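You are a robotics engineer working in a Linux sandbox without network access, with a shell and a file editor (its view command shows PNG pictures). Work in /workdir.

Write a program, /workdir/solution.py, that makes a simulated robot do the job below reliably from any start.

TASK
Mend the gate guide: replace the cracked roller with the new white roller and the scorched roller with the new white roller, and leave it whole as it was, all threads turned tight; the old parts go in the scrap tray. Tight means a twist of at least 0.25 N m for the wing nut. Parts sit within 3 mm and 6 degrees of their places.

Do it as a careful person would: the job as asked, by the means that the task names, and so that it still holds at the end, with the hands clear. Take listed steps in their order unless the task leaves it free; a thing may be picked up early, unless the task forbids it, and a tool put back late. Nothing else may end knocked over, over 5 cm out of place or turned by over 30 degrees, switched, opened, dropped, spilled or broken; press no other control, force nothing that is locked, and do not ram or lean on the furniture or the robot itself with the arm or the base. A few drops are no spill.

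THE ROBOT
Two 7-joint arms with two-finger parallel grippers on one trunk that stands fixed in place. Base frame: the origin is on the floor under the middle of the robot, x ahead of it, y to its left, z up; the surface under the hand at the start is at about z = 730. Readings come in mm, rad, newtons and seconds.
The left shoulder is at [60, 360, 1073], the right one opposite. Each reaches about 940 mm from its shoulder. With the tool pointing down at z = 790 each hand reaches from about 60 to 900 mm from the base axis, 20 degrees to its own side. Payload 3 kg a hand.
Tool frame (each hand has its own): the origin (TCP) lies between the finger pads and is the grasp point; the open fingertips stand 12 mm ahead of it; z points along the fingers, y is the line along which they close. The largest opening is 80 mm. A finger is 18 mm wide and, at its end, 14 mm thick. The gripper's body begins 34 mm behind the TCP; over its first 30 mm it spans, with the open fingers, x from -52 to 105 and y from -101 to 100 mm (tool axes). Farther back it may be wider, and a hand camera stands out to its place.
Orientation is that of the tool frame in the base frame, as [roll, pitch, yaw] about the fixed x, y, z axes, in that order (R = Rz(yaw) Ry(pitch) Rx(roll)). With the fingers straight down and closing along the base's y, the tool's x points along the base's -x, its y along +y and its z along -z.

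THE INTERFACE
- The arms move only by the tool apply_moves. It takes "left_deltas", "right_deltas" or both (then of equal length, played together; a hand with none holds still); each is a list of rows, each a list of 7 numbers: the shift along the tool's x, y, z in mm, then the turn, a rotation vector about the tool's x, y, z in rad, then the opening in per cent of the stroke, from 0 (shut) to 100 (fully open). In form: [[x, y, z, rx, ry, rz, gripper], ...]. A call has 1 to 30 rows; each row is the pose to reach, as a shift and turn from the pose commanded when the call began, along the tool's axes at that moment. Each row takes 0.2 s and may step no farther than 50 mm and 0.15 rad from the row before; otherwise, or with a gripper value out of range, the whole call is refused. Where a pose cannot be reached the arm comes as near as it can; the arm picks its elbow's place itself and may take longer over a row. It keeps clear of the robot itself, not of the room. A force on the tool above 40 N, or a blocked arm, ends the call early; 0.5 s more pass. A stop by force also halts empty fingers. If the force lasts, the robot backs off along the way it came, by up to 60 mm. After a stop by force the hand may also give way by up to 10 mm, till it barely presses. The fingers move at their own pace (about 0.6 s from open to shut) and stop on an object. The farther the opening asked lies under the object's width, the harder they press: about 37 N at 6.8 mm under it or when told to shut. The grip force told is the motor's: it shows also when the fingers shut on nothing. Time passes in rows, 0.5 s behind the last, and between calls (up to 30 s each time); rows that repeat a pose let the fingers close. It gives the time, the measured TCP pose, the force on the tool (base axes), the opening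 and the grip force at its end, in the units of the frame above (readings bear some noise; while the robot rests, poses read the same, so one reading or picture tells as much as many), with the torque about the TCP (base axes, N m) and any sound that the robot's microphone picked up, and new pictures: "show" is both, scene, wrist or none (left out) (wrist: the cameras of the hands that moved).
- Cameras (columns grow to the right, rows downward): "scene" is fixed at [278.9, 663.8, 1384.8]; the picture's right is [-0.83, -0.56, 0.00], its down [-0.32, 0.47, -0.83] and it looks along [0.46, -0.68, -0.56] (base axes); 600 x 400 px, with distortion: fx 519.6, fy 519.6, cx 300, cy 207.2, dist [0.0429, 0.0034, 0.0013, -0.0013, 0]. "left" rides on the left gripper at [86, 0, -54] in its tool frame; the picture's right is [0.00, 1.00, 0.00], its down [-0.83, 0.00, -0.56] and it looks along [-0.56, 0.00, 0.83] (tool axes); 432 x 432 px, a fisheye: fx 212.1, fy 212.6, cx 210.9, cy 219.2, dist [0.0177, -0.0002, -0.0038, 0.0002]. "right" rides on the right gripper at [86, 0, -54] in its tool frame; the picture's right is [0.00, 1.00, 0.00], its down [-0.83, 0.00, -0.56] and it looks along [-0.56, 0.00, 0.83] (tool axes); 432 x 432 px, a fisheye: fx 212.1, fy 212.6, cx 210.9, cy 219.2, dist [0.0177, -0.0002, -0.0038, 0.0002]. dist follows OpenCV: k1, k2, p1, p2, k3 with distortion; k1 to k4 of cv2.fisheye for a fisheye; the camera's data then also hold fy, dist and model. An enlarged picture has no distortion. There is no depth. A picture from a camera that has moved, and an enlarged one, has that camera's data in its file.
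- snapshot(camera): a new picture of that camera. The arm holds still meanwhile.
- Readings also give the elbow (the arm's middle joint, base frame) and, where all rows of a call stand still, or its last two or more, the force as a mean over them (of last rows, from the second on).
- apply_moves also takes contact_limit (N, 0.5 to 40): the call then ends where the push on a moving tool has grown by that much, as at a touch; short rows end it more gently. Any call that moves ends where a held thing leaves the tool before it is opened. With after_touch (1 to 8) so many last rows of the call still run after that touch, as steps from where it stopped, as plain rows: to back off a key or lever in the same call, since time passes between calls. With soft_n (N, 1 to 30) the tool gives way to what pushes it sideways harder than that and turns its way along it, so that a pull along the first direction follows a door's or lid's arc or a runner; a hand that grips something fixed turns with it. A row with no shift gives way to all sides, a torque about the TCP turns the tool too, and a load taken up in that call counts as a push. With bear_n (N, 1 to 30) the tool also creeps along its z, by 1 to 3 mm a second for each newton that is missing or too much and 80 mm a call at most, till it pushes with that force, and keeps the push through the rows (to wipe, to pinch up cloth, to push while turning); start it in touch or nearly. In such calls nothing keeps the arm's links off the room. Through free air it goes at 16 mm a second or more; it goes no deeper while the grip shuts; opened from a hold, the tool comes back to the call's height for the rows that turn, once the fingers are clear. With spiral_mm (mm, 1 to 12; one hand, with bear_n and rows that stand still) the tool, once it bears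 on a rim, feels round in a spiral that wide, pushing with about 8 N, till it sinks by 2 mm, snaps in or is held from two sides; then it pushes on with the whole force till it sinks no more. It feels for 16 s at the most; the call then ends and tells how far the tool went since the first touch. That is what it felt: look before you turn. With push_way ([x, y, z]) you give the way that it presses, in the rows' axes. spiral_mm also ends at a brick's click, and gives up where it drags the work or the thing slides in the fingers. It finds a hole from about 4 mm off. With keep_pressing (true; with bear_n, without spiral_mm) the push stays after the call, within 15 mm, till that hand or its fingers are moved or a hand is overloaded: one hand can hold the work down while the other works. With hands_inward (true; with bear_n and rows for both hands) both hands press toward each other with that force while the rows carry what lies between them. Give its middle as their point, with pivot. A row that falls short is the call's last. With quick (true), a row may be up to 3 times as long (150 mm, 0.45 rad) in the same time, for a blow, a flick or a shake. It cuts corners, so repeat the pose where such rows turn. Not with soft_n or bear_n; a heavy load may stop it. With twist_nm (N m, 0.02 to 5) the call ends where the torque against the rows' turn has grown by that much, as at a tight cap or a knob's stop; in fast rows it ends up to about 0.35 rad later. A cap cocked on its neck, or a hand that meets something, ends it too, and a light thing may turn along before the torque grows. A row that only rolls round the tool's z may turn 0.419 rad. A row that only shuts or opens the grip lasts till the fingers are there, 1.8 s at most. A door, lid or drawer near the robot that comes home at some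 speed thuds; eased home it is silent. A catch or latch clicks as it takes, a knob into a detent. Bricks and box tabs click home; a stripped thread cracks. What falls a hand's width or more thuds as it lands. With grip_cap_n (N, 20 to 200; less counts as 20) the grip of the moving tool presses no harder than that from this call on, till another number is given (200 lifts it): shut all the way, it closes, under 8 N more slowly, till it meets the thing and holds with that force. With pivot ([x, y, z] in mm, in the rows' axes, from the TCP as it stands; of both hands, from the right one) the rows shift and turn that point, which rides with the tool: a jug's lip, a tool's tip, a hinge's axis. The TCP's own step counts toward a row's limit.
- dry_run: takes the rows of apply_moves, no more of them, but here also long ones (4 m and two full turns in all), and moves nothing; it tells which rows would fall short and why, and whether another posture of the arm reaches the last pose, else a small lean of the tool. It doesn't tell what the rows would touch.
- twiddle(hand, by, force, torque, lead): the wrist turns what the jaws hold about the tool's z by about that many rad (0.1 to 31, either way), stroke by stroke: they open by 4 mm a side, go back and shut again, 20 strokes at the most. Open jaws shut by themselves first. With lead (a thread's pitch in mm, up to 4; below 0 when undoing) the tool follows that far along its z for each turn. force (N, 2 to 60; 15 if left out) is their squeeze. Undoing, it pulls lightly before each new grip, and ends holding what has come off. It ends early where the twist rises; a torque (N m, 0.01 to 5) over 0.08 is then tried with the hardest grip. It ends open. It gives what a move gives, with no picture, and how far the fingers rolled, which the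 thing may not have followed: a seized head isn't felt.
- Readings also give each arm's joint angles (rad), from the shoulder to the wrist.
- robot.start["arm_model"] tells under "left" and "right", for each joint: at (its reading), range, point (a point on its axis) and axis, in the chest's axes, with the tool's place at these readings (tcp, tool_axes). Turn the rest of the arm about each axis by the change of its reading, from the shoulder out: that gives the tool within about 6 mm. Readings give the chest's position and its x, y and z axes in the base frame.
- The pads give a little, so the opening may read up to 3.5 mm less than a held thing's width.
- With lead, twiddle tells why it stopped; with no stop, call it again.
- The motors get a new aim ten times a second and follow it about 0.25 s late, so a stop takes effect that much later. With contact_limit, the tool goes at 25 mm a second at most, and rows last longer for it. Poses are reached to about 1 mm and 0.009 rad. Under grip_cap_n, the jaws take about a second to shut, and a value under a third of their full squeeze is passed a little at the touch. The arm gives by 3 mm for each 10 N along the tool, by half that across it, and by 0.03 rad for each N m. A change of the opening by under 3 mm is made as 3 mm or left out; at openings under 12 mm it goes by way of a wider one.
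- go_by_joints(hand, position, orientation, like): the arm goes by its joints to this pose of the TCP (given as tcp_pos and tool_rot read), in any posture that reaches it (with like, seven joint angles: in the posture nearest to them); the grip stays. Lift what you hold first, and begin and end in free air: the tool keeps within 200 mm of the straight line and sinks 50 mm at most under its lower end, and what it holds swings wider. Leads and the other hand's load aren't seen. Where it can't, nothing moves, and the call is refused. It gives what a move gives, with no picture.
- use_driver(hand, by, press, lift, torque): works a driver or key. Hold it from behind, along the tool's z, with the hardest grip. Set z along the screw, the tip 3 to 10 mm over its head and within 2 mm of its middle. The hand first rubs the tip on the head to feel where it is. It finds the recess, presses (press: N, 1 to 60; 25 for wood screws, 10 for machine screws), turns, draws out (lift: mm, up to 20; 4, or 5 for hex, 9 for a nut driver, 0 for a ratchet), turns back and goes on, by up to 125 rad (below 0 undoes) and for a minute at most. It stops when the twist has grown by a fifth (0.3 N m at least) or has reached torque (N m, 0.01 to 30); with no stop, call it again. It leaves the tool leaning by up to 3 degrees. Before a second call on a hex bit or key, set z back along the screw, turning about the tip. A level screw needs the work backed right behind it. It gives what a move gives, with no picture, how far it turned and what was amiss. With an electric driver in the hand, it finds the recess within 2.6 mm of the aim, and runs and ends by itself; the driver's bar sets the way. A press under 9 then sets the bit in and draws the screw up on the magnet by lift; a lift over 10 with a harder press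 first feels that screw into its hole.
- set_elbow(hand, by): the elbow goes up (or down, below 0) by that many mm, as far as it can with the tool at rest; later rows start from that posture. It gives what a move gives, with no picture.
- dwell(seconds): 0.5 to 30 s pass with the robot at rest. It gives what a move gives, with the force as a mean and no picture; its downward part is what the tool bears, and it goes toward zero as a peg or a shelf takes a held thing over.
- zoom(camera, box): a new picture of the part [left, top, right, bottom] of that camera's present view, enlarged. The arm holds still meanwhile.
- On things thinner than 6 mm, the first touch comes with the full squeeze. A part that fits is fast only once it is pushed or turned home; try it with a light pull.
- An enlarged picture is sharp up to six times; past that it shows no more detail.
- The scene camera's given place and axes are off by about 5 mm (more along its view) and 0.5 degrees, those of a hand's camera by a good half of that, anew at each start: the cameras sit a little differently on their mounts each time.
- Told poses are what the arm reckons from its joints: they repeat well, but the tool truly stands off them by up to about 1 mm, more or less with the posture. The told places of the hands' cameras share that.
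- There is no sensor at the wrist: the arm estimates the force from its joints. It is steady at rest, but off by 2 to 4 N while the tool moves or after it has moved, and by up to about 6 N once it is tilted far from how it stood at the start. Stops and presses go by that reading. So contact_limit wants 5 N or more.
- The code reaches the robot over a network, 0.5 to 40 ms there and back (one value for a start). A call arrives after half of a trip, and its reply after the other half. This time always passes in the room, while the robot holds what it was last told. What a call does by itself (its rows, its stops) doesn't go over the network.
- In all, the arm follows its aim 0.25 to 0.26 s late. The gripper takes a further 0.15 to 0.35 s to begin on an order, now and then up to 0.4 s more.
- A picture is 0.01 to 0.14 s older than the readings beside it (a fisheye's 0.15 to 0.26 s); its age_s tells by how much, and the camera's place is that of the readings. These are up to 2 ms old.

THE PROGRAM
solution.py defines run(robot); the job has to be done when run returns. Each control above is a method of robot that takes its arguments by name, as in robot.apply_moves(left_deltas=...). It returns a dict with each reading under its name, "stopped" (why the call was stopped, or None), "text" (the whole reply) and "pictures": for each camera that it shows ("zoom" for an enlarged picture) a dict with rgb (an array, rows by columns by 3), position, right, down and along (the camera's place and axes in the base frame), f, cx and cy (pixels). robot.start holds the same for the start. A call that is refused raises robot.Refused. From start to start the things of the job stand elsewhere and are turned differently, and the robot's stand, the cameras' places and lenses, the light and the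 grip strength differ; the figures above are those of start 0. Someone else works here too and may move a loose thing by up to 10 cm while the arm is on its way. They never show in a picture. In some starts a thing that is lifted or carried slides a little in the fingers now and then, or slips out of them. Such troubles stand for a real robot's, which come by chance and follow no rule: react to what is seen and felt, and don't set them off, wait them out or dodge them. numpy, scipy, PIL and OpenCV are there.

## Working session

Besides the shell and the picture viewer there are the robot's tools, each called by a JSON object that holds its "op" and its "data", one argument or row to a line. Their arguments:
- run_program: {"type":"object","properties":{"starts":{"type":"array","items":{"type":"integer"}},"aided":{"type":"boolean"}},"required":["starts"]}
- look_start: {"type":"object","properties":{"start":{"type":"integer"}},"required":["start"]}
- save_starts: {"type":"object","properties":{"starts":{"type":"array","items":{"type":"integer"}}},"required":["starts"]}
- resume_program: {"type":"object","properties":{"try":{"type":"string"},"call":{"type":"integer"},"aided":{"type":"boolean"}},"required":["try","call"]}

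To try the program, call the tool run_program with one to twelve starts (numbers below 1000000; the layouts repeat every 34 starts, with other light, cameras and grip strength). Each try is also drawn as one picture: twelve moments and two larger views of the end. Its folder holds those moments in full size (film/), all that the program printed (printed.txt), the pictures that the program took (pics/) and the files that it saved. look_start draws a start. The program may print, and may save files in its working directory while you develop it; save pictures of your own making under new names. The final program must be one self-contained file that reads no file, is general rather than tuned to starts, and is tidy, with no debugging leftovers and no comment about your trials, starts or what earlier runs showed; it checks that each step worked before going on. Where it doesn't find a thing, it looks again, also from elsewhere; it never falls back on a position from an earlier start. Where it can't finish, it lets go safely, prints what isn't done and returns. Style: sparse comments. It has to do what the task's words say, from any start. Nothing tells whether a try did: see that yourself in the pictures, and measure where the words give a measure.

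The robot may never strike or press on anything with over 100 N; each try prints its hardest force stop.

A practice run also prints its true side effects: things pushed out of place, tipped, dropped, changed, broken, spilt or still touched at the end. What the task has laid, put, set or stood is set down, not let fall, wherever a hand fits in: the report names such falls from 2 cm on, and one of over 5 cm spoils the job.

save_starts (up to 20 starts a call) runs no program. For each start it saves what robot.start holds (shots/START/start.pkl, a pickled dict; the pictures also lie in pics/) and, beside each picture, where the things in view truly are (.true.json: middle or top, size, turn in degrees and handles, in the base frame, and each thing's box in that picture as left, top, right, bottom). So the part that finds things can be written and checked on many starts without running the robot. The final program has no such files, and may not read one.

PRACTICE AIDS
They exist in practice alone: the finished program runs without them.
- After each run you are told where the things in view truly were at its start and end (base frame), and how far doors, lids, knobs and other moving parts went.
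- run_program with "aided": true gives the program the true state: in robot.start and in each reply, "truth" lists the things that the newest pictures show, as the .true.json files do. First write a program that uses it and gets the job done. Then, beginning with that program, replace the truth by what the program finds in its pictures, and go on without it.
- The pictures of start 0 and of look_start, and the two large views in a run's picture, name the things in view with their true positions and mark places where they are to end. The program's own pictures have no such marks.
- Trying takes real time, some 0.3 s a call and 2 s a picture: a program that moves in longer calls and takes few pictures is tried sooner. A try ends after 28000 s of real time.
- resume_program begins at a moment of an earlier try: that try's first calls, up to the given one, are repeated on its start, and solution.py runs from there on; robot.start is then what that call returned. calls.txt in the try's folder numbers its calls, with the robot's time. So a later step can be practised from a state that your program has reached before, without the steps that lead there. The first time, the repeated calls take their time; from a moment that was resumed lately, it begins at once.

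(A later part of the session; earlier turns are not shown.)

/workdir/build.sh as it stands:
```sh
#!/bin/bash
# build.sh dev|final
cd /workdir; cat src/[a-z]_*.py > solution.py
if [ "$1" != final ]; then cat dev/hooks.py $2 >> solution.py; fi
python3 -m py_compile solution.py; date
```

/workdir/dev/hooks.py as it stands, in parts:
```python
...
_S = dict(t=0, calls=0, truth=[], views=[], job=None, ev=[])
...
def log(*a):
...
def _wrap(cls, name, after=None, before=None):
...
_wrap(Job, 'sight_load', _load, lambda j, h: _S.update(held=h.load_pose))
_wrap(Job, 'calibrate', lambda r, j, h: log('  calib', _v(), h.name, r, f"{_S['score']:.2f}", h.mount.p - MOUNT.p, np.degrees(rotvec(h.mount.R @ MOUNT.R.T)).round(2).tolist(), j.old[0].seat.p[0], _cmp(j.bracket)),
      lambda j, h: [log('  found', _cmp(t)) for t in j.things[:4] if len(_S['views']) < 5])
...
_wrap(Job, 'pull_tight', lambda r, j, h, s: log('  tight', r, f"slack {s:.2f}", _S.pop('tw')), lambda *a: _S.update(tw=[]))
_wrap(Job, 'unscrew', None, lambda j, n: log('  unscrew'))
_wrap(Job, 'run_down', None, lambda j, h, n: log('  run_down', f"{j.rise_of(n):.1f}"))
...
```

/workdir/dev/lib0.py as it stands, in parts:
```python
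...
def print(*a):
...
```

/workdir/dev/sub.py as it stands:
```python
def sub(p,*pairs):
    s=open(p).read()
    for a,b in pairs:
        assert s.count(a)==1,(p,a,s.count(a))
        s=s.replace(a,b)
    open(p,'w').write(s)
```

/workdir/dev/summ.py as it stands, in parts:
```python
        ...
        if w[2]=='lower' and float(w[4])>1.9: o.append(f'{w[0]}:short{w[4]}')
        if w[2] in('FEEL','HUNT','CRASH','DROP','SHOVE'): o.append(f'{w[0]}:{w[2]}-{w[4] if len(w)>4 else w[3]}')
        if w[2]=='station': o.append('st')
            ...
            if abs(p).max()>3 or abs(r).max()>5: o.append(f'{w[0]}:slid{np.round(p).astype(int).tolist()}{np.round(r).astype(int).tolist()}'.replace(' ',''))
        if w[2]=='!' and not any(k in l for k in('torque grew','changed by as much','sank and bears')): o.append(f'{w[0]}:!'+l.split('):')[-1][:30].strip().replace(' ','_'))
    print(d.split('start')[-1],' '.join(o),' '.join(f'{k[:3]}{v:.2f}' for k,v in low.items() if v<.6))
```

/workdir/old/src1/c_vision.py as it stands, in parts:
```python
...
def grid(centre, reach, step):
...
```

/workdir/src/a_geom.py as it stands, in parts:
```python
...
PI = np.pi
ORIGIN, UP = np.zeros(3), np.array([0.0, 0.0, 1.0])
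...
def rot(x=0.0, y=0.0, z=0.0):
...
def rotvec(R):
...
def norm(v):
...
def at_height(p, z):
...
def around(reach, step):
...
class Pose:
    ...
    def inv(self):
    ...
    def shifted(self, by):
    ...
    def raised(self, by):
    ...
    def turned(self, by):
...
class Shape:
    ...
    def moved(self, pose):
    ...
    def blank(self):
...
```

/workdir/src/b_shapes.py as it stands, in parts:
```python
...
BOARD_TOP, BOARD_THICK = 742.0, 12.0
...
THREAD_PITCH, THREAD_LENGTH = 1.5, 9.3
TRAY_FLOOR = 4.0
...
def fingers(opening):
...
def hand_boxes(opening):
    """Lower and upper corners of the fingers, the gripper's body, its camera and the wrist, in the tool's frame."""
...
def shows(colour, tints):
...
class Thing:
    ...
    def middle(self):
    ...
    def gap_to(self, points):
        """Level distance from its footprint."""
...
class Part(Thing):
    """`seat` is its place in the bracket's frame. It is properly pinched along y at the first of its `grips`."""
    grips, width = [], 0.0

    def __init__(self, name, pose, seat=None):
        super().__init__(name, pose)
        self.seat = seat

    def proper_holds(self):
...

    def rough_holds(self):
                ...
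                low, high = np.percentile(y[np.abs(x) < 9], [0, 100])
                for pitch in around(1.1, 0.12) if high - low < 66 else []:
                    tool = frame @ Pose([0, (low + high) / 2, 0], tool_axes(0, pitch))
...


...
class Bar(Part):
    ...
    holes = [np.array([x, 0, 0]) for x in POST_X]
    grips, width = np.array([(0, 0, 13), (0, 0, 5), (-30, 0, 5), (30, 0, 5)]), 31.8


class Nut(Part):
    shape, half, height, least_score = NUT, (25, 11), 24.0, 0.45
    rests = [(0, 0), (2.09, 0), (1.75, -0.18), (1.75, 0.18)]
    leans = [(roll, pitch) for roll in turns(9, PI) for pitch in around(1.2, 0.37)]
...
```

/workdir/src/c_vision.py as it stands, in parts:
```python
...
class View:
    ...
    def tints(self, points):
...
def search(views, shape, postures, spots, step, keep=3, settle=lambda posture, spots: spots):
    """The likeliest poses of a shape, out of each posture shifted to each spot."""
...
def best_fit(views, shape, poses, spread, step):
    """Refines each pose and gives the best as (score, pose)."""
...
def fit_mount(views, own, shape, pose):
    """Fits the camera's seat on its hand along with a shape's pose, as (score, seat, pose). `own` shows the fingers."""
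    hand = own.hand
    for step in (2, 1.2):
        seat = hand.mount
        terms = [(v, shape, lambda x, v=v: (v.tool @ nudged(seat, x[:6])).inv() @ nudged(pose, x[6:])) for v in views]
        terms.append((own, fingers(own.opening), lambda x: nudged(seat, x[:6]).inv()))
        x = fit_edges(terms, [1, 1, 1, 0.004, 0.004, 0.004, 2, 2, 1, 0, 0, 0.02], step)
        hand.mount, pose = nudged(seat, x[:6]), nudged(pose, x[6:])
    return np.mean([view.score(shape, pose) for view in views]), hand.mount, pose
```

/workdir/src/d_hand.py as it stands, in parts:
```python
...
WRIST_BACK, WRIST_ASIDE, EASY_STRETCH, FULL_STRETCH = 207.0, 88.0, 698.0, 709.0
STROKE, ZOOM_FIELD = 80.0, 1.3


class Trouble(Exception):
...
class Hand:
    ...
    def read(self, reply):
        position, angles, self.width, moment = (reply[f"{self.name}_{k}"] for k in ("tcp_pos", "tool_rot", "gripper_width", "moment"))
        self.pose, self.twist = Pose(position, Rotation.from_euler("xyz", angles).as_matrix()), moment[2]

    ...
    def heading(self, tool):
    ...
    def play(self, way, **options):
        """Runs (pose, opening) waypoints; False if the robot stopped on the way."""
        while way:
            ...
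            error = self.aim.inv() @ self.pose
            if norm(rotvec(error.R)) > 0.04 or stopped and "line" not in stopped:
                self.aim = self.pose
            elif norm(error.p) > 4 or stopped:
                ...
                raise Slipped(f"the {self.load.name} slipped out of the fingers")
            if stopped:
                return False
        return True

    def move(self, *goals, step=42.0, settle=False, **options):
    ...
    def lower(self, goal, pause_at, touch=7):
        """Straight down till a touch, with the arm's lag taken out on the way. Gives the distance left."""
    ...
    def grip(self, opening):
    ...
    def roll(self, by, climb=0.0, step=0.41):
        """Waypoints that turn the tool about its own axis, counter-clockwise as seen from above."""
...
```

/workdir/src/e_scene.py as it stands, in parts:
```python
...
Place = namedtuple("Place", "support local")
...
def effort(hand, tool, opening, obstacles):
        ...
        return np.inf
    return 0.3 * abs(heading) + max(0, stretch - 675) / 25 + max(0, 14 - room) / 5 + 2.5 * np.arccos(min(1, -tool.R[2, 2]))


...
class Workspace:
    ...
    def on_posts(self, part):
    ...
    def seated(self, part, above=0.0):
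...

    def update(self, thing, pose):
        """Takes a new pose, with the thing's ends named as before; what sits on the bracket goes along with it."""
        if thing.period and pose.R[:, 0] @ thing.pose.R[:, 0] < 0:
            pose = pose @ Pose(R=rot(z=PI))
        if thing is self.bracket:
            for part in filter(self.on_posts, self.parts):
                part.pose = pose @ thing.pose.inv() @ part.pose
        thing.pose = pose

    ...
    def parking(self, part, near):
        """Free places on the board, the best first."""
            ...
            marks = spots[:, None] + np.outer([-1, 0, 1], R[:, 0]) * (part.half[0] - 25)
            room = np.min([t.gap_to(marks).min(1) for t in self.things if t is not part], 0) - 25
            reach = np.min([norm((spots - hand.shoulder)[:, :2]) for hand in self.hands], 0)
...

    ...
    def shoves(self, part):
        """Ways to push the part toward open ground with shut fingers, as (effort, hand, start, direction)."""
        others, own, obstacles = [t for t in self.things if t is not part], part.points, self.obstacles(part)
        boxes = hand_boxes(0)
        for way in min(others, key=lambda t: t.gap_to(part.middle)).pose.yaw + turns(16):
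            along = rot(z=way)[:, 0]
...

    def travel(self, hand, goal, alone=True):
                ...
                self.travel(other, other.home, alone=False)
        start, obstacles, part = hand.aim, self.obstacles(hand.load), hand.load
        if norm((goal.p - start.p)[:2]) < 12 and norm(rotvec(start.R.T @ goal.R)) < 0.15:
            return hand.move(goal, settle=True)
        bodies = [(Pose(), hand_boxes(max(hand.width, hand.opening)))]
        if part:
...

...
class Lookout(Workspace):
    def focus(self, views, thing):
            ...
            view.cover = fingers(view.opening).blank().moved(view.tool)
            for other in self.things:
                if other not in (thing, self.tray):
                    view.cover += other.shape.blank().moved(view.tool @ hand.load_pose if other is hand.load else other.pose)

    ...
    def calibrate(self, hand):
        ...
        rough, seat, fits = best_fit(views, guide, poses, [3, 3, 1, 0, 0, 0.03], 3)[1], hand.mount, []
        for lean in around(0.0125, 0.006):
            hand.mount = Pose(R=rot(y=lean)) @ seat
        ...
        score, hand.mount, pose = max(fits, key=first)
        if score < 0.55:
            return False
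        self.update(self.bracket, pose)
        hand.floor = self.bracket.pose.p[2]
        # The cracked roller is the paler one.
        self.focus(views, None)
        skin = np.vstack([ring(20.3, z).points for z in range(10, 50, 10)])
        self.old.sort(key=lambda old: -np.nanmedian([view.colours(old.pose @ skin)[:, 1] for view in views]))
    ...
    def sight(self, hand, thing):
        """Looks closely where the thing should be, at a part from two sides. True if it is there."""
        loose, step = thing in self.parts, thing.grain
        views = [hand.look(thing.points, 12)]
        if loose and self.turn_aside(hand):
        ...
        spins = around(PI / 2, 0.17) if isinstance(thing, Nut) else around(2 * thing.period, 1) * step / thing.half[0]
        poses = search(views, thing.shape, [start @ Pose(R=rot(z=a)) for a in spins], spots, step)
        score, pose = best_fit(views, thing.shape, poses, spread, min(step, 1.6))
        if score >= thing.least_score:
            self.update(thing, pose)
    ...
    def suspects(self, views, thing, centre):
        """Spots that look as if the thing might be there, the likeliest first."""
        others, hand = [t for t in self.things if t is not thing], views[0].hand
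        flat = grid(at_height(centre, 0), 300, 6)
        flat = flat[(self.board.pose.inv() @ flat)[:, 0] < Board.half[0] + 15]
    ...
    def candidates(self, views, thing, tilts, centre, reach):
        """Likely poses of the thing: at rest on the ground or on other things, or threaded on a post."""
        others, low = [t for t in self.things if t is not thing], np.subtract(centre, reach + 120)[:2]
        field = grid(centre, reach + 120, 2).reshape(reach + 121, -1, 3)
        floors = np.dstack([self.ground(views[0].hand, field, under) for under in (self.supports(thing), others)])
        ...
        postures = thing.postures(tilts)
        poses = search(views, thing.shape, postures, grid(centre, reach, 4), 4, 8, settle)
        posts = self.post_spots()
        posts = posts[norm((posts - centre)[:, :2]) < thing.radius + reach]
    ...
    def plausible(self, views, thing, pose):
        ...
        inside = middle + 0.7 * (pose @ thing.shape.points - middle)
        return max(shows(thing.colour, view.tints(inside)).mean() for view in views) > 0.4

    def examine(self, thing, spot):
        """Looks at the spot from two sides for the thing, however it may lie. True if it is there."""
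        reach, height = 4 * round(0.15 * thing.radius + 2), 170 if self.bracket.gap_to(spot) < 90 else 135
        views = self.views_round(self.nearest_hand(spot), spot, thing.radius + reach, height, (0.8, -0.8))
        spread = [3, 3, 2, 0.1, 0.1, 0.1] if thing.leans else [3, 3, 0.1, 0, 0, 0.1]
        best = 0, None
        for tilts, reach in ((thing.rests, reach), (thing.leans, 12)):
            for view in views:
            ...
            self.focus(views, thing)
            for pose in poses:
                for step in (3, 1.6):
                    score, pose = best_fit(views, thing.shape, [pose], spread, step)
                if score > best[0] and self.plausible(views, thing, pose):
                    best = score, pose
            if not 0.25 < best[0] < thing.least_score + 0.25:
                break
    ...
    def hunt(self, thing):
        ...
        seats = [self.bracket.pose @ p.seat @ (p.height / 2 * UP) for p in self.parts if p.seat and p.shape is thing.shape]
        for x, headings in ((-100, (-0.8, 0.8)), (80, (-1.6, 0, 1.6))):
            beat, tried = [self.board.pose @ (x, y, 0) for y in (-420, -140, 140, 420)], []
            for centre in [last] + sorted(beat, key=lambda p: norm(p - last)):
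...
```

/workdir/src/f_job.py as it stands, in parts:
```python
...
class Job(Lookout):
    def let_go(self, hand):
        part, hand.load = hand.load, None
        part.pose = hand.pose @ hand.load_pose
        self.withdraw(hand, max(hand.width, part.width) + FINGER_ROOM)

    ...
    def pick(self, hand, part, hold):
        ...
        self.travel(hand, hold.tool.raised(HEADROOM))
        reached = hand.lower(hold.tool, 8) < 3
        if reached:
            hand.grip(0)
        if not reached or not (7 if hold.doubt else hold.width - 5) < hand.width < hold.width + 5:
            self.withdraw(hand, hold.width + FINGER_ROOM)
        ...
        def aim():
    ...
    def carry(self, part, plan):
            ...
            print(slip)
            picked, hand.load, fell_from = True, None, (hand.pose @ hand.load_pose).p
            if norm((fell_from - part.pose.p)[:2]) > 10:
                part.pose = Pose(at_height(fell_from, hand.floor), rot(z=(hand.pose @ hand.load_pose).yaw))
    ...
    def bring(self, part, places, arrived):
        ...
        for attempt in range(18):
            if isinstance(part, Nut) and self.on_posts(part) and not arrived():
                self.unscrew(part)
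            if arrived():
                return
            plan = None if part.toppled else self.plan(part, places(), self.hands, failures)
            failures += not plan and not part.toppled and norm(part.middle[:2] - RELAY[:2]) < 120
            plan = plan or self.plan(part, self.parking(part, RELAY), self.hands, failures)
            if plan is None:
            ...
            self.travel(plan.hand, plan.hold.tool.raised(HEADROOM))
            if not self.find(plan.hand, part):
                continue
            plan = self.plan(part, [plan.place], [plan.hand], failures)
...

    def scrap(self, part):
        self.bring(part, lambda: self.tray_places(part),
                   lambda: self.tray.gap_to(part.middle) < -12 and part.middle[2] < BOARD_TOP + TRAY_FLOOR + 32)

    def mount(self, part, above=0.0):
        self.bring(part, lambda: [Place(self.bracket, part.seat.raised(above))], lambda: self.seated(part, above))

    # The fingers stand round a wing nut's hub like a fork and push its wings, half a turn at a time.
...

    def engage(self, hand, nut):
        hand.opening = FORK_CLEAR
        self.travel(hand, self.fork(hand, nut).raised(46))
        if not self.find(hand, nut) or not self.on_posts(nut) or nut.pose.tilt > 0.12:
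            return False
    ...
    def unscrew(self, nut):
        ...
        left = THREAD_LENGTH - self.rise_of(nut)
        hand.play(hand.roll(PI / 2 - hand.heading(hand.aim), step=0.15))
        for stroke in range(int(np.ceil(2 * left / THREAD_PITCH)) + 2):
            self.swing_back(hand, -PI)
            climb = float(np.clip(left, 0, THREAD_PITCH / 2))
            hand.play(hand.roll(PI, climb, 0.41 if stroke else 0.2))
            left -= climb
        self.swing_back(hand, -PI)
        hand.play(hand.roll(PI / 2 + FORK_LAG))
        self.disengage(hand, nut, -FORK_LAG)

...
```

```bash
cd /workdir && cat runs/0{19,20,22,25}_*/log.txt | grep '  ! ' | cut -c17- | sed -E 's/[0-9]+(\.[0-9]+)?/N/g; s/(left|right)/H/g' | sort | uniq -c | sort -rn | cut -c1-260 | head -20; python3 dev/summ.py 022 | cut -c1-900
```

```text
     78  apply_moves stops so far: N, the hardest at N N
     77  apply_moves stopped in row N (H hand): the force on the tool changed by as much as was asked; the commanded pose now lies on the row's line, as far along as the tool got
     34  apply_moves stopped in row N (H hand): the torque grew by the amount asked; the commanded pose is now the measured one
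     19  apply_moves heard: thud
     16  apply_moves the H tool went since the first touch: [-N, -N, N] | stopped in row N (H hand): it sank and bears again, or is held from two sides; the commanded pose is now the measured one
     14  apply_moves the H tool went since the first touch: [N, N, -N] | stopped in row N (H hand): it sank and bears again, or is held from two sides; the commanded pose is now the measured one
     12  apply_moves H hand out of reach, approached as far as the arm can: row N (row N: joint N at its end (N is at the shoulder); short by N mm and N rad)
     10  apply_moves the H tool went since the first touch: [N, N, N] | stopped in row N (H hand): it sank and bears again, or is held from two sides; the commanded pose is now the measured one
     10  apply_moves stopped in row N (H hand): the held thing H the tool; the commanded pose is now the measured one
      5  apply_moves the H tool went since the first touch: [N, -N, -N] | stopped in row N (H hand): it sank and bears again, or is held from two sides; the commanded pose is now the measured one
      5  apply_moves H hand out of reach, approached as far as the arm can: row N (row N: joint N, N at its end (N is at the shoulder); short by N mm and N rad)
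      4  apply_moves the H tool went since the first touch: [-N, -N, -N] | stopped in row N (H hand): it sank and bears again, or is held from two sides; the commanded pose is now the measured one
      3  apply_moves the H tool went since the first touch: [-N, -N, -N]
      3  apply_moves heard: thud | stopped in row N (H hand): the held thing H the tool; the commanded pose is now the measured one
      2  apply_moves the H forearm leant on something, up to N N
      1  apply_moves the H tool went since the first touch: [N, -N, N] | stopped in row N (H hand): it sank and bears again, or is held from two sides; the commanded pose is now the measured one
      1  apply_moves the H tool went since the first touch: [-N, N, N] | stopped in row N (H hand): it sank and bears again, or is held from two sides; the commanded pose is now the measured one
      1  apply_moves the H tool went since the first touch: [-N, N, -N] | stopped in row N (H hand): it sank and bears again, or is held from two sides; the commanded pose is now the measured one
      1  apply_moves the H tool went since the first touch: [-N, N, -N]
      1  apply_moves stops so far: N, the hardest at N N | stopped in row N (H hand): the force on the tool passed its limit at N N (the readings are from after the stop); the commanded pose is now the measured one
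2 |0 fl1.4 fl0.0 |1 u p |2 u p |3 p 164:DROP-bridge_bar 172:HUNT-bar st ex t1 |4 p p |5 p p |6 R 282:DROP-bridge_bar 290:HUNT-bar st ex t0 R 318:HUNT-bar st ex t1 p |7 p 361:DROP-wing_nut 370:HUNT-nut st ex t0 p 391:slid[0,0,0][-1,-11,0] 396:short18.4 398:FEEL-18.0 404:short18.5 406:FEEL-18.0 412:short19.7 414:FEEL-18.6 420:short19.6 422:FEEL-18.7 p 448:short17.2 450:FEEL-17.1 456:short18.1 458:FEEL-18.5 464:short19.8 465:!465__919.0____!_apply_moves_t 465:FEEL-13.5 469:slid[-2,0,0][-1,10,0] 474:short17.0 476:FEEL-16.0 481:short2.5 p 502:short18.2 504:FEEL-18.1 510:short18.0 512:FEEL-18.7 518:short19.2 520:FEEL-17.6 524:slid[-5,0,2][1,28,0] 529:short16.6 531:FEEL-16.2 p 557:short17.9 559:FEEL-17.5 565:short17.8 567:FEEL-18.0 573:short20.0 575:FEEL-18.7 581:short19.9 583:FEEL-19.9 588:short2.0 p 609:short18.5 611:FEEL-18.2 617:short17.7 619:FEEL-17.8 625:short19.0 627:FEEL-16.3 631:slid[5
4 |0 fl0.6 fl0.5 |1 u p |2 u p |3 p |4 p 188:DROP-old_roller 189:!189__423.7____!_apply_moves_h 196:HUNT-roller st ex t0 p 213:!213__464.2____!_apply_moves_t 214:!214__465.7____!_apply_moves_t 215:DROP-white_roller 224:HUNT-roller st ex t0 |5 p p |6 p 291:DROP-bridge_bar 292:!292__601.9____!_apply_moves_h 299:HUNT-bar st ex t13 307:SHOVE-bridge_bar |7 
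5 |0 fl0.8 fl0.0 |1 u p 77:DROP-wing_nut 85:HUNT-nut st ex ex t1 u 121:HUNT-cpu st ex ex st ex st ex st ex st st ex st ex st ex st ex st |2 
7 |0 fl0.7 fl0.1 |1 u p |2 u p |3 p 165:DROP-bridge_bar 166:!166__360.9____!_apply_moves_h 173:HUNT-bar st ex t2 |4 p p |5 p 239:DROP-old_roller 240:!240__511.4____!_apply_moves_h 247:HUNT-roller st ex t0 p |6 278:SHOVE-bridge_bar R p |7 p 344:DROP-wing_nut 345:!345__688.2____!_apply_moves_h 353:HUNT-nut st ex t1 p T-0.01:0.56,0.63 |8 p T0.00:0.52,0.71 |9 |10 loa0.59
13 |0 fl0.5 fl0.0 |1 u p |2 u p 144:DROP-wing_nut 152:HUNT-nut st ex ex ex ex ex t1 u 200:HUNT-cpu st ex ex st ex st ex st ex st st ex st ex st ex st ex st |3 
15 |0 fl0.8 fl0.9 |1 u p |2 u p 145:!the_held_thing_left_the_tool; 152:HUNT-nut st ex t179 R 181:HUNT-nut st ex t0 |3 p 201:DROP-bridge_bar 202:!202__448.3____!_apply_moves_h 209:HUNT-bar st ex t0 |4 p 228:DROP-old_roller 229:!229__510.1____!_apply_moves_h 236:HUNT-roller st ex t0 p |5 p 277:DROP-old_roller 278:!278__594.2____!_apply_moves_h p 296:DROP-white_roller 305:HUNT-roller st ex t0 p |6 336:!336__687.6____!_apply_moves_r p 341:!341__693.2____!_apply_moves_r 342:!342__694.0____!_apply_moves_r 343:!343__694.7____!_apply_moves_r 343:short65.5 pickFalse 350:!350__703.5____!_apply_moves_r p 357:DROP-bridge_bar 358:!358__721.0____!_apply_moves_h 365:HUNT-bar st ex t0 p |7 p 407:DROP-wing_nut 416:HUNT-nut st ex ex t2 p T0.34:0.87,0.96 |8 504:!504_1020.4____!_apply_moves_r p 509:!509_1024.7____!_apply_moves_r 510:!510_1025.4____!_apply_moves_r |9 
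23 |0 fl0.4 fl1.1 |1 u p 77:DROP-wing_nut 85:HUNT-nut st ex ex t0 u 123:HUNT-cpu st ex st ex ex st ex st st st ex ex st ex st ex st st ex |2 
27 |0 fl0.5 fl0.3 |1 u p 77:DROP-wing_nut 85:HUNT-nut st ex t179 R 115:HUNT-nut st ex t103 R 138:short8.5 143:short8.7 148:short8.3 154:HUNT-nut st ex t0 |2 u p 221:DROP-wing_nut 229:HUNT-nut st ex t0 |3 p 248:DROP-bridge_bar 249:!249__536.0____!_apply_moves_h 256:HUNT-bar st ex t2 |4 p p 297:DROP-white_roller 298:!298__630.5____!_apply_moves_h 306:HUNT-roller st ex t0 p |5 p p |6 R 402:HUNT-bar st ex t2 p |7 435:!435__862.0____!_apply_moves_r p 440:!440__866.3____!_apply_moves_r 441:!441__867.2____!_apply_moves_r |8 loa0.05
30 |0 fl1.3 fl1.0 |1 u p 77:DROP-wing_nut 78:!78__183.4____!_apply_moves_h 85:HUNT-nut st ex t100 R 114:HUNT-nut st ex t1 |2 u p 182:!182__416.8____!_apply_moves_l 183:!183__417.6____!_apply_moves_l 185:!185__418.9____!_apply_moves_l 186:!186__419.7____!_apply_moves_l 187:!187__420.5____!_apply_moves_l 189:!189__421.9____!_apply_moves_l |3 
32 |0 fl-3.0 fl0.8 |1 u p 75:DROP-wing_nut 83:HUNT-nut st ex t0 |2 u p 151:short2.1 drift[-2, -2, -1] |3 p 168:DROP-bridge_bar 176:HUNT-bar st ex t0 |4 p p 223:short2.2 |5 p p 267:slid[-3,0,-1][0,0,0] 270:short56.5 276:short2.2 |6 R 304:HUNT-bar st ex t1 p 321:!the_force_on_the_tool_passed 322:!322__655.2____!_apply_moves_s 323:!323__657.3____!_apply_moves_s pickFalse 325:!325__658.7____!_apply_moves_s 326:!326__659.6____!_apply_moves_s 328:!328__663.6____!_apply_moves_s 330:!330__665.0____!_apply_moves_s 331:!331__665.9____!_apply_moves_s p 333:!333__669.9____!_apply_moves_s 334:!334__672.6____!_apply_moves_s 335:!335__674.1____!_apply_moves_s 336:!336__676.0____!_apply_moves_s 337:!337__676.9____!_apply_moves_s 338:!338__682.5____!_apply_moves_s 339:HUNT-cpu 340:!340__685.3____!_apply_moves_s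 342:!342__689.4____!_apply_moves_s st 344:!344__694.4____!_apply_moves_s 345:!345__698.3____!_
```

```bash
cd /workdir && grep -h -E "out of reach|leant" runs/022_*/log.txt | cut -c1-200; for s in 15 27 30; do echo == $s; grep -E "pick rough" runs/022_start$s/log.txt | cut -c1-150; done; python3 - <<'E'
import numpy as np
np.set_printoptions(precision=2,suppress=True,linewidth=200)
for s in (15,27,30):
    J=np.loadtxt(f'/workdir/runs/022_start{s}/joints.txt')
    for o,p in ((1,15),(8,18)):
        k=np.flatnonzero(abs(J[:,o])>1.3)
        if len(k):
            print(s,o)
            for r in J[max(0,k[0]-5):k[0]+4]: print(int(r[0]),r[o:o+7],r[p:p+3])
E
```

```text
 336  687.6    ! apply_moves right hand out of reach, approached as far as the arm can: row 20 (row 20: joint 1, 7 at its end (1 is at the shoulder); short by 5.0 mm and 0.052 rad)
 341  693.2    ! apply_moves right hand out of reach, approached as far as the arm can: row 11 (row 11: joint 1, 7 at its end (1 is at the shoulder); short by 3.0 mm and 0.087 rad)
 342  694.0    ! apply_moves right hand out of reach, approached as far as the arm can: row 1 (row 1: joint 1, 7 at its end (1 is at the shoulder); short by 1.0 mm and 0.105 rad)
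 343  694.7    ! apply_moves right hand out of reach, approached as far as the arm can: row 1 (row 1: joint 1, 7 at its end (1 is at the shoulder); short by 3.0 mm and 0.105 rad)
 350  703.5    ! apply_moves right hand out of reach, approached as far as the arm can: row 13 (row 13: joint 1, 7 at its end (1 is at the shoulder); short by 4.0 mm and 0.07 rad)
 504 1020.4    ! apply_moves right hand out of reach, approached as far as the arm can: row 8 (row 8: joint 1 at its end (1 is at the shoulder); short by 16.0 mm and 0.087 rad)
 509 1024.7    ! apply_moves right hand out of reach, approached as far as the arm can: row 2 (row 2: joint 1 at its end (1 is at the shoulder); short by 7.0 mm and 0.122 rad)
 510 1025.4    ! apply_moves right hand out of reach, approached as far as the arm can: row 1 (row 1: joint 1 at its end (1 is at the shoulder); short by 4.0 mm and 0.087 rad)
 435  862.0    ! apply_moves right hand out of reach, approached as far as the arm can: row 6 (row 6: joint 1 at its end (1 is at the shoulder); short by 34.0 mm and 0.052 rad)
 440  866.3    ! apply_moves right hand out of reach, approached as far as the arm can: row 2 (row 2: joint 1 at its end (1 is at the shoulder); short by 7.0 mm and 0.105 rad)
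 441  867.2    ! apply_moves right hand out of reach, approached as far as the arm can: row 2 (row 2: joint 1 at its end (1 is at the shoulder); short by 6.0 mm and 0.087 rad)
 182  416.8    ! apply_moves left hand out of reach, approached as far as the arm can: row 8 (row 8: joint 1 at its end (1 is at the shoulder); short by 27.0 mm and 0.035 rad)
 183  417.6    ! apply_moves left hand out of reach, approached as far as the arm can: row 1 (row 1: joint 1 at its end (1 is at the shoulder); short by 11.0 mm and 0.017 rad)
 185  418.9    ! apply_moves left hand out of reach, approached as far as the arm can: row 1 (row 1: joint 1 at its end (1 is at the shoulder); short by 5.0 mm and 0.0 rad)
 186  419.7    ! apply_moves left hand out of reach, approached as far as the arm can: row 1 (row 1: joint 1 at its end (1 is at the shoulder); short by 11.0 mm and 0.0 rad)
 187  420.5    ! apply_moves left hand out of reach, approached as far as the arm can: row 1 (row 1: joint 1 at its end (1 is at the shoulder); short by 11.0 mm and 0.0 rad)
 189  421.9    ! apply_moves left hand out of reach, approached as far as the arm can: row 1 (row 1: joint 1 at its end (1 is at the shoulder); short by 5.0 mm and 0.0 rad)
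 213  464.2    ! apply_moves the right forearm leant on something, up to 5 N
 214  465.7    ! apply_moves the right forearm leant on something, up to 6 N
== 15
 165  373.4   pick rough right wing nut 21.9 [ 599.3 -204.8  758.7] [  4.3 -27.2   9. ] stretch 424 cost 61.8 to board 95
== 27
  98  223.7   pick rough left wing nut 21.9 [451.5  79.6 745.9] [   8.1   19.  -203.2] stretch 481 cost 65.4 to board 100
 129  289.4   pick rough right wing nut 48.2 [521.2 -16.1 758.3] [ 23.6 -14.2  58.9] stretch 441 cost 22.8 to board 17
 387  776.0   pick rough left bridge bar 37.2 [ 615.7 -127.4  756.3] [  6.9   0.6 -85.3] stretch 677 cost 19.9 to board 0
== 30
  98  222.1   pick rough left wing nut 48.2 [465.8 226.4 746.4] [  3.7 -20.3  10.2] stretch 322 cost 25.4 to board 23Traceback (most recent call last):
  File "<stdin>", line 4, in <module>
    arr = _read(fname, dtype=dtype, comment=comment, delimiter=delimiter,
                converters=converters, skiplines=skiprows, usecols=usecols,
                unpack=unpack, ndmin=ndmin, encoding=encoding,
                max_rows=max_rows, quote=quotechar)
    fh = np.lib._datasource.open(fname, 'rt', encoding=encoding)
    return ds.open(path, mode, encoding=encoding, newline=newline)
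           ~~~~~~~^^^^^^^^^^^^^^^^^^^^^^^^^^^^^^^^^^^^^^^^^^^^^^^^
    raise FileNotFoundError(f"{path} not found.")
FileNotFoundError: /workdir/runs/022_start15/joints.txt not found.
```

```bash
cd /workdir && cp -r src old/src3 && python3 - <<'E'
import sys; sys.path.insert(0,'dev')
from sub import sub
sub('src/b_shapes.py',
('''    grips, width = [], 0.0

    def __init__(self, name, pose, seat=None):
        super().__init__(name, pose)
        self.seat = seat
''','''    grips, width, widest_grip = [], 0.0, 66.0

    def __init__(self, name, pose, seat=None):
        super().__init__(name, pose)
        self.seat, self.fallen = seat, False
'''),
("if high - low < 66 else []","if high - low < self.widest_grip else []"),
("grips, width = np.array([(0, 0, 13), (0, 0, 5), (-30, 0, 5), (30, 0, 5)]), 31.8","grips, width, widest_grip = np.outer([13, 5], UP), 31.8, 41.0"),
("rests = [(0, 0), (2.09, 0), (1.75, -0.18), (1.75, 0.18)]","rests = [(0, 0), (PI, 0), (2.09, 0), (1.75, -0.18), (1.75, 0.18)]"))

sub('src/c_vision.py',
('''    hand = own.hand
    for step in (2, 1.2):''','''    hand, pads = own.hand, fingers(own.opening)
    for step in (2, 1.2):'''),
("terms.append((own, fingers(own.opening), lambda","terms.append((own, pads, lambda"),
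("    return np.mean([view.score(shape, pose) for view in views]), hand.mount, pose",
 "    return np.mean([view.score(shape, pose) for view in views] + [own.score(pads, own.tool)]), hand.mount, pose"))

sub('src/d_hand.py',
("STROKE, ZOOM_FIELD = 80.0, 1.3\n","STROKE, ZOOM_FIELD = 80.0, 1.3\nELBOW_UP = [0, 0, 0, 2.0, 0, 1.2, 0]\n"),
('''        position, angles, self.width, moment = (reply[f"{self.name}_{k}"] for k in ("tcp_pos", "tool_rot", "gripper_width", "moment"))
''','''        keys = "tcp_pos", "tool_rot", "moment", "gripper_width", "joint angles"
        position, angles, moment, self.width, self.joints = (reply[f"{self.name}_{key}"] for key in keys)
'''),
('''"""Runs (pose, opening) waypoints; False if the robot stopped on the way."""''','''"""Runs (pose, opening) waypoints; False if the robot stopped or fell short on the way."""'''),
('''            if norm(rotvec(error.R)) > 0.04 or stopped and "line" not in stopped:
''','''            askew = norm(rotvec(error.R)) > 0.04
            if askew or stopped and "line" not in stopped:
'''),
('''            if stopped:
                return False
        return True
''','''            if stopped or way and (askew or norm(error.p) > 7):
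                return False
        return True

    def unwind(self):
        """Brings the arm back to its usual posture if it has swung round at the shoulder."""
        if abs(self.joints[0]) > 1.7:
            self.move(Pose(at_height(self.aim.p, 1020), self.aim.R))
            self.read(self.robot.go_by_joints(hand=self.name, position=[560, 380 * int(self.side), 1020],
                                              orientation=[PI, 0, PI], like=ELBOW_UP))
            self.aim = self.pose
'''))

sub('src/e_scene.py',
('''    return 0.3 * abs(heading) + max(0, stretch - 675) / 25 + max(0, 14 - room) / 5 + 2.5 * np.arccos(min(1, -tool.R[2, 2]))''',
'''    strain = max(0, (stretch - 675) / 25, (450 - stretch) / 50)
    return strain + 0.3 * abs(heading) + max(0, 14 - room) / 5 + 2.5 * np.arccos(min(1, -tool.R[2, 2]))'''),
('''    def update(self, thing, pose):
        """Takes a new pose, with the thing's ends named as before; what sits on the bracket goes along with it."""
        if thing.period and pose.R[:, 0] @ thing.pose.R[:, 0] < 0:
            pose = pose @ Pose(R=rot(z=PI))
        if thing is self.bracket:
            for part in filter(self.on_posts, self.parts):
                part.pose = pose @ thing.pose.inv() @ part.pose
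''','''    def in_tray(self, part):
        return self.tray.gap_to(part.middle) < -12 and part.middle[2] < BOARD_TOP + TRAY_FLOOR + 32

    def riders(self, thing):
        """The parts that go along with the thing when it is moved."""
        return [part for part in self.parts if all(part is not hand.load for hand in self.hands)
                and (thing is self.bracket and self.on_posts(part) or thing is self.tray and self.in_tray(part))]

    def others(self, thing):
        return [other for other in self.things if other not in (thing, *self.riders(thing))]

    def figure(self, thing):
        return sum((part.shape.blank().moved(thing.pose.inv() @ part.pose) for part in self.riders(thing)), thing.shape)

    def update(self, thing, pose):
        """Takes a new pose, with the thing's ends named as before."""
        if thing.period and pose.R[:, 0] @ thing.pose.R[:, 0] < 0:
            pose = pose @ Pose(R=rot(z=PI))
        for part in self.riders(thing):
            part.pose = pose @ thing.pose.inv() @ part.pose
'''),
("others, own, obstacles = [t for t in self.things if t is not part], part.points, self.obstacles(part)\n        boxes = hand_boxes(0)\n",
 "others, own, obstacles, boxes = self.others(part), part.points, self.obstacles(part), hand_boxes(0)\n"),
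("room = np.min([t.gap_to(marks).min(1) for t in self.things if t is not part], 0) - 25","room = np.min([t.gap_to(marks).min(1) for t in self.others(part)], 0) - 25"),
('''        start, obstacles, part = hand.aim, self.obstacles(hand.load), hand.load
        if norm((goal.p - start.p)[:2]) < 12 and norm(rotvec(start.R.T @ goal.R)) < 0.15:
            return hand.move(goal, settle=True)
''','''        if norm((goal.p - hand.aim.p)[:2]) < 12 and norm(rotvec(hand.aim.R.T @ goal.R)) < 0.15:
            return hand.move(goal, settle=True)
        hand.unwind()
        start, obstacles, part = hand.aim, self.obstacles(hand.load), hand.load
'''),
('''            for other in self.things:
                if other not in (thing, self.tray):
''','''            for other in self.others(thing):
                if other is not self.tray:
'''),
("for lean in around(0.0125, 0.006):","for lean in np.linspace(-0.024, 0.012, 7):"),
('''        if score < 0.55:
            return False
        self.update(self.bracket, pose)
        hand.floor = self.bracket.pose.p[2]
''','''        if score < 0.55:
            return False
        # The camera's height on the hand is less certain than the height of the board.
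        hand.floor = np.clip(pose.p[2], BOARD_TOP, BOARD_TOP + 1)
        hand.mount = hand.mount.raised(pose.p[2] - hand.floor)
        self.update(self.bracket, Pose(at_height(pose.p, hand.floor), pose.R))
'''),
("        loose, step = thing in self.parts, thing.grain\n","        loose, shape, step = thing in self.parts, self.figure(thing), thing.grain\n"),
('''        poses = search(views, thing.shape, [start @ Pose(R=rot(z=a)) for a in spins], spots, step)
        score, pose = best_fit(views, thing.shape, poses, spread, min(step, 1.6))
''','''        poses = search(views, shape, [start @ Pose(R=rot(z=a)) for a in spins], spots, step)
        score, pose = best_fit(views, shape, poses, spread, min(step, 1.6))
'''),
("        others, hand = [t for t in self.things if t is not thing], views[0].hand\n","        others, hand = self.others(thing), views[0].hand\n"),
("        others, low = [t for t in self.things if t is not thing], np.subtract(centre, reach + 120)[:2]\n","        others, low = self.others(thing), np.subtract(centre, reach + 120)[:2]\n"),
("        poses = search(views, thing.shape, postures, grid(centre, reach, 4), 4, 8, settle)\n","        poses = search(views, self.figure(thing), postures, grid(centre, reach, 4), 4, 8, settle)\n"),
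("        return max(shows(thing.colour, view.tints(inside)).mean() for view in views) > 0.4\n",
 "        return thing not in self.parts or max(shows(thing.colour, view.tints(inside)).mean() for view in views) > 0.4\n"),
('''        """Looks at the spot from two sides for the thing''','''        """Looks at the spot from three sides for the thing'''),
('''height, (0.8, -0.8))
        spread = [3, 3, 2, 0.1, 0.1, 0.1] if thing.leans else [3, 3, 0.1, 0, 0, 0.1]
        best = 0, None
''','''height, (1.3, 0, -1.3))
        freedoms = [(0.04, [3, 3, 0.1, 0, 0, 0.1])] + [(0, [3, 3, 2, 0.1, 0.1, 0.1])] * (thing in self.parts)
        shape, best = self.figure(thing), (0, None)
'''),
('''            for pose in poses:
                for step in (3, 1.6):
                    score, pose = best_fit(views, thing.shape, [pose], spread, step)
                if score > best[0] and self.plausible(views, thing, pose):
                    best = score, pose
''','''            for pose, (bonus, spread) in product(poses, freedoms):
                for step in (3, 1.6):
                    score, pose = best_fit(views, shape, [pose], spread, step)
                if score + bonus > best[0] and self.plausible(views, thing, pose):
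                    best = score + bonus, pose
'''),
('''        for x, headings in ((-100, (-0.8, 0.8)), (80, (-1.6, 0, 1.6))):
''','''        if any(norm((spot - last)[:2]) < 35 and self.examine(thing, spot) for spot in seats):
            return
        for x, headings in ((-100, (-0.8, 0.8)), (80, (-1.6, 0, 1.6))):
'''))

sub('src/f_job.py',
("        part.pose = hand.pose @ hand.load_pose\n        self.withdraw","        part.pose, part.fallen = hand.pose @ hand.load_pose, False\n        self.withdraw"),
('''        reached = hand.lower(hold.tool, 8) < 3
        if reached:
            hand.grip(0)
        if not reached or not''','''        short = hand.lower(hold.tool, 8)
        if 0.9 < short < 3:
            hand.move(hold.tool.raised(short + 1), step=5)
        if short < 3:
            hand.grip(0)
        if short >= 3 or not'''),
("            picked, hand.load, fell_from = True, None, (hand.pose @ hand.load_pose).p\n",
 "            picked, part.fallen, hand.load, fell_from = True, True, None, (hand.pose @ hand.load_pose).p\n"),
('''            if isinstance(part, Nut) and self.on_posts(part) and not arrived():
                self.unscrew(part)
            if arrived():
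                return
''','''            if arrived():
                return
            if isinstance(part, Nut) and self.on_posts(part) and (failures or self.rise_of(part) < THREAD_LENGTH - 2):
                self.unscrew(part)
'''),
('''    def scrap(self, part):
        self.bring(part, lambda: self.tray_places(part),
                   lambda: self.tray.gap_to(part.middle) < -12 and part.middle[2] < BOARD_TOP + TRAY_FLOOR + 32)

    def mount(self, part, above=0.0):
        self.bring(part, lambda: [Place(self.bracket, part.seat.raised(above))], lambda: self.seated(part, above))
''','''    def may_stay(self, part):
        """A part that came to its place by a fall is taken up and set down properly, where a hand gets at it."""
        return not (part.fallen and self.plan(part, self.parking(part, RELAY), self.hands))

    def scrap(self, part):
        self.bring(part, lambda: self.tray_places(part), lambda: self.in_tray(part) and self.may_stay(part))

    def mount(self, part, above=0.0):
        self.bring(part, lambda: [Place(self.bracket, part.seat.raised(above))],
                   lambda: self.seated(part, above) and self.may_stay(part))
'''),
('''        hand.play(hand.roll(PI / 2 - hand.heading(hand.aim), step=0.15))
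        for stroke in range(int(np.ceil(2 * left / THREAD_PITCH)) + 2):
            self.swing_back(hand, -PI)
            climb = float(np.clip(left, 0, THREAD_PITCH / 2))
            hand.play(hand.roll(PI, climb, 0.41 if stroke else 0.2))
            left -= climb
        self.swing_back(hand, -PI)
        hand.play(hand.roll(PI / 2 + FORK_LAG))
''','''        care = {"twist_nm": 0.35} if left < 2 else {}
        strokes = [PI / 2 - hand.heading(hand.aim)] + [PI] * (int(np.ceil(2 * left / THREAD_PITCH)) + 2) + [PI / 2 + FORK_LAG]
        for index, by in enumerate(strokes):
            climb = float(np.clip(left, 0, THREAD_PITCH / 2)) if index else 0.0
            if index:
                self.swing_back(hand, -PI)
            if not hand.play(hand.roll(by, climb, 0.11 if care else 0.41 if index > 1 else 0.18), **care) and care:
                break
            left -= climb
'''))
E
cat dev/x_e.py; cat dev/t4.py; cat runs/026_start30/log.txt | tail -12 | cut -c1-300
```

```text
def run(robot):
    np.set_printoptions(precision=2, suppress=True)
    h = Hand.__new__(Hand); h.robot, h.name = robot, 'left'
    h.shoulder = np.array([60, 360, 1073.]); h.side = 1; h.read(robot.start); h.aim, h.opening, h.settled, h.load = h.pose, h.width, True, None
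    def show(rep): print(rep['time_s'], rep['left_joint angles'], rep['left_elbow'], rep['left_tcp_pos'], rep['stopped'], [l for l in rep['text'].split('\n') if not l.startswith(('left_', 'right_', 'chest', 'time_s'))])
    def s2(rows, **o):
        rep = robot.apply_moves(left_deltas=rows, **o); h.read(rep); show(rep); return rep['stopped']
    h.send = s2; show(robot.start)
    h.move(Pose(at_height(h.aim.p, 1000), h.aim.R)); top = h.aim
    h.move(h.aim.shifted([-50, -200, 0])); h.aim = h.pose
    h.move(top)
    rep = robot.go_by_joints(hand='left', position=[560, 300, 1020], orientation=[PI, 0, PI], like=[0, 0, 0, 2, 0, 1.2, 0]); show(rep); h.read(rep); h.aim = h.pose
    h.move(top)
exec(open('/workdir/dev/hunts.py').read())
for d,V,k,t in hunts('runs/020_*'):
    j,h,v=scene(V[k]);th=j.things[V[k]['part']];vs=[View(h,V[k-1]['pic'],V[k-1]['width']),v]
    for v in vs: v.mask_hand()
    t0=time.process_time()
    S=list(islice(j.suspects(vs,th,at_height(th.middle,742)),5))
    print(d[-2:],k,t['name'],t['tilt'],*[s-t['centre'] for s in S],f'{time.process_time()-t0:.1f}s',end=' ')
    if S:
        s=min(S,key=lambda s:norm(s-t['centre']))
        close=scene(V[k+2])[2]
        if abs(close.pixels(np.array(t['centre']))-216).max()<60 and V[k+2]['hand']==h.name: vs=[View(h,V[q]['pic'],V[q]['width']) for q in(k+1,k+2)];print('close',end=' ')
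        j.views_round=lambda *a:vs
        print(j.examine(th,s),th.middle-t['centre'],round(np.degrees(th.pose.tilt)),round(np.mean([v.score(th.shape,th.pose) for v in vs]),2),f'{time.process_time()-t0:.1f}s',end='')
    print()cat: runs/026_start30/log.txt: No such file or directory
```

```bash
cd /workdir && python3 - <<'E'
import sys; sys.path.insert(0,'dev')
from sub import sub
sub('src/f_job.py',
('''            if isinstance(part, Nut) and self.on_posts(part) and (failures or self.rise_of(part) < THREAD_LENGTH - 2):
''','''            if self.threaded(part) or failures and self.on_stud(part):
'''),
("            if not self.find(plan.hand, part):\n","            if not self.find(plan.hand, part) or self.threaded(part):\n"),
('''    def engage(self, hand, nut):''','''    def on_stud(self, part):
        return isinstance(part, Nut) and self.on_posts(part) and part.pose.tilt < 0.12

    def threaded(self, part):
        return self.on_stud(part) and self.rise_of(part) < THREAD_LENGTH - 3

    def engage(self, hand, nut):'''),
("or not self.on_posts(nut) or nut.pose.tilt > 0.12:","or not self.on_stud(nut):"),
('''care = {"twist_nm": 0.35} if left < 2 else {}''','''care = {} if self.threaded(nut) else {"twist_nm": 0.35}'''))
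sub('dev/hooks.py',
("_wrap(Job, 'unscrew', None, lambda j, n: log('  unscrew'))","""_wrap(Job, 'unscrew', None, lambda j, n: log('  unscrew', f"{j.rise_of(n):.1f}"))
_wrap(Hand, 'unwind', None, lambda h: abs(h.joints[0]) > 1.7 and log('  UNWIND -', h.name))
_fm = fit_mount
def fit_mount(*a):
    r = _fm(*a); _S['cal'] = max(_S.get('cal', 0), r[0]); return r"""),
("""h.name, r, f"{_S['score']:.2f}", h.mount.p""","""h.name, r, f"{_S.pop('cal'):.2f}", h.mount.p"""))
sub('dev/summ.py',("'DROP','SHOVE')","'DROP','SHOVE','UNWIND','MOVE')"),("l.split('):')[-1][:30]","l.split('):')[-1].split('apply_moves')[-1][:30]"),("'sank and bears')","'sank and bears','thud')"))
E
cat > dev/x_move.py <<'E'
# the believed place of the bracket or the tray is shifted
_rng2 = np.random.default_rng(int(time.time() * 1e6) % 2**32)
def _shift(j, *a):
    for t in (j.bracket, j.tray):
        if _rng2.random() < 0.12:
            for _ in range(50):
                p = t.pose.shifted(_rng2.uniform(30, 100) * rot(z=_rng2.uniform(0, 7))[:, 0]).turned(_rng2.uniform(-.45, .45))
                pts = p @ t.shape.points
                if (j.board.gap_to(pts) < 0).all() and all(o.gap_to(pts).min() > 3 and norm((o.middle - p.p)[:2]) > 70 for o in j.others(t)):
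                    log('  MOVE -', t.name.replace(' ', '_'), p.p - t.pose.p); j.update(t, p); break
_wrap(Job, 'bring', None, _shift)
E
cat dev/x_drop.py dev/x_move.py > dev/x_both.py; sed -i 's/DROP = dict(.*/DROP = dict(Nut=0.35, Bar=0.35, Roller=0.35, OldRoller=0.35)/' dev/x_both.py; ./build.sh dev dev/x_both.py
```

```text
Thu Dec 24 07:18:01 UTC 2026
```

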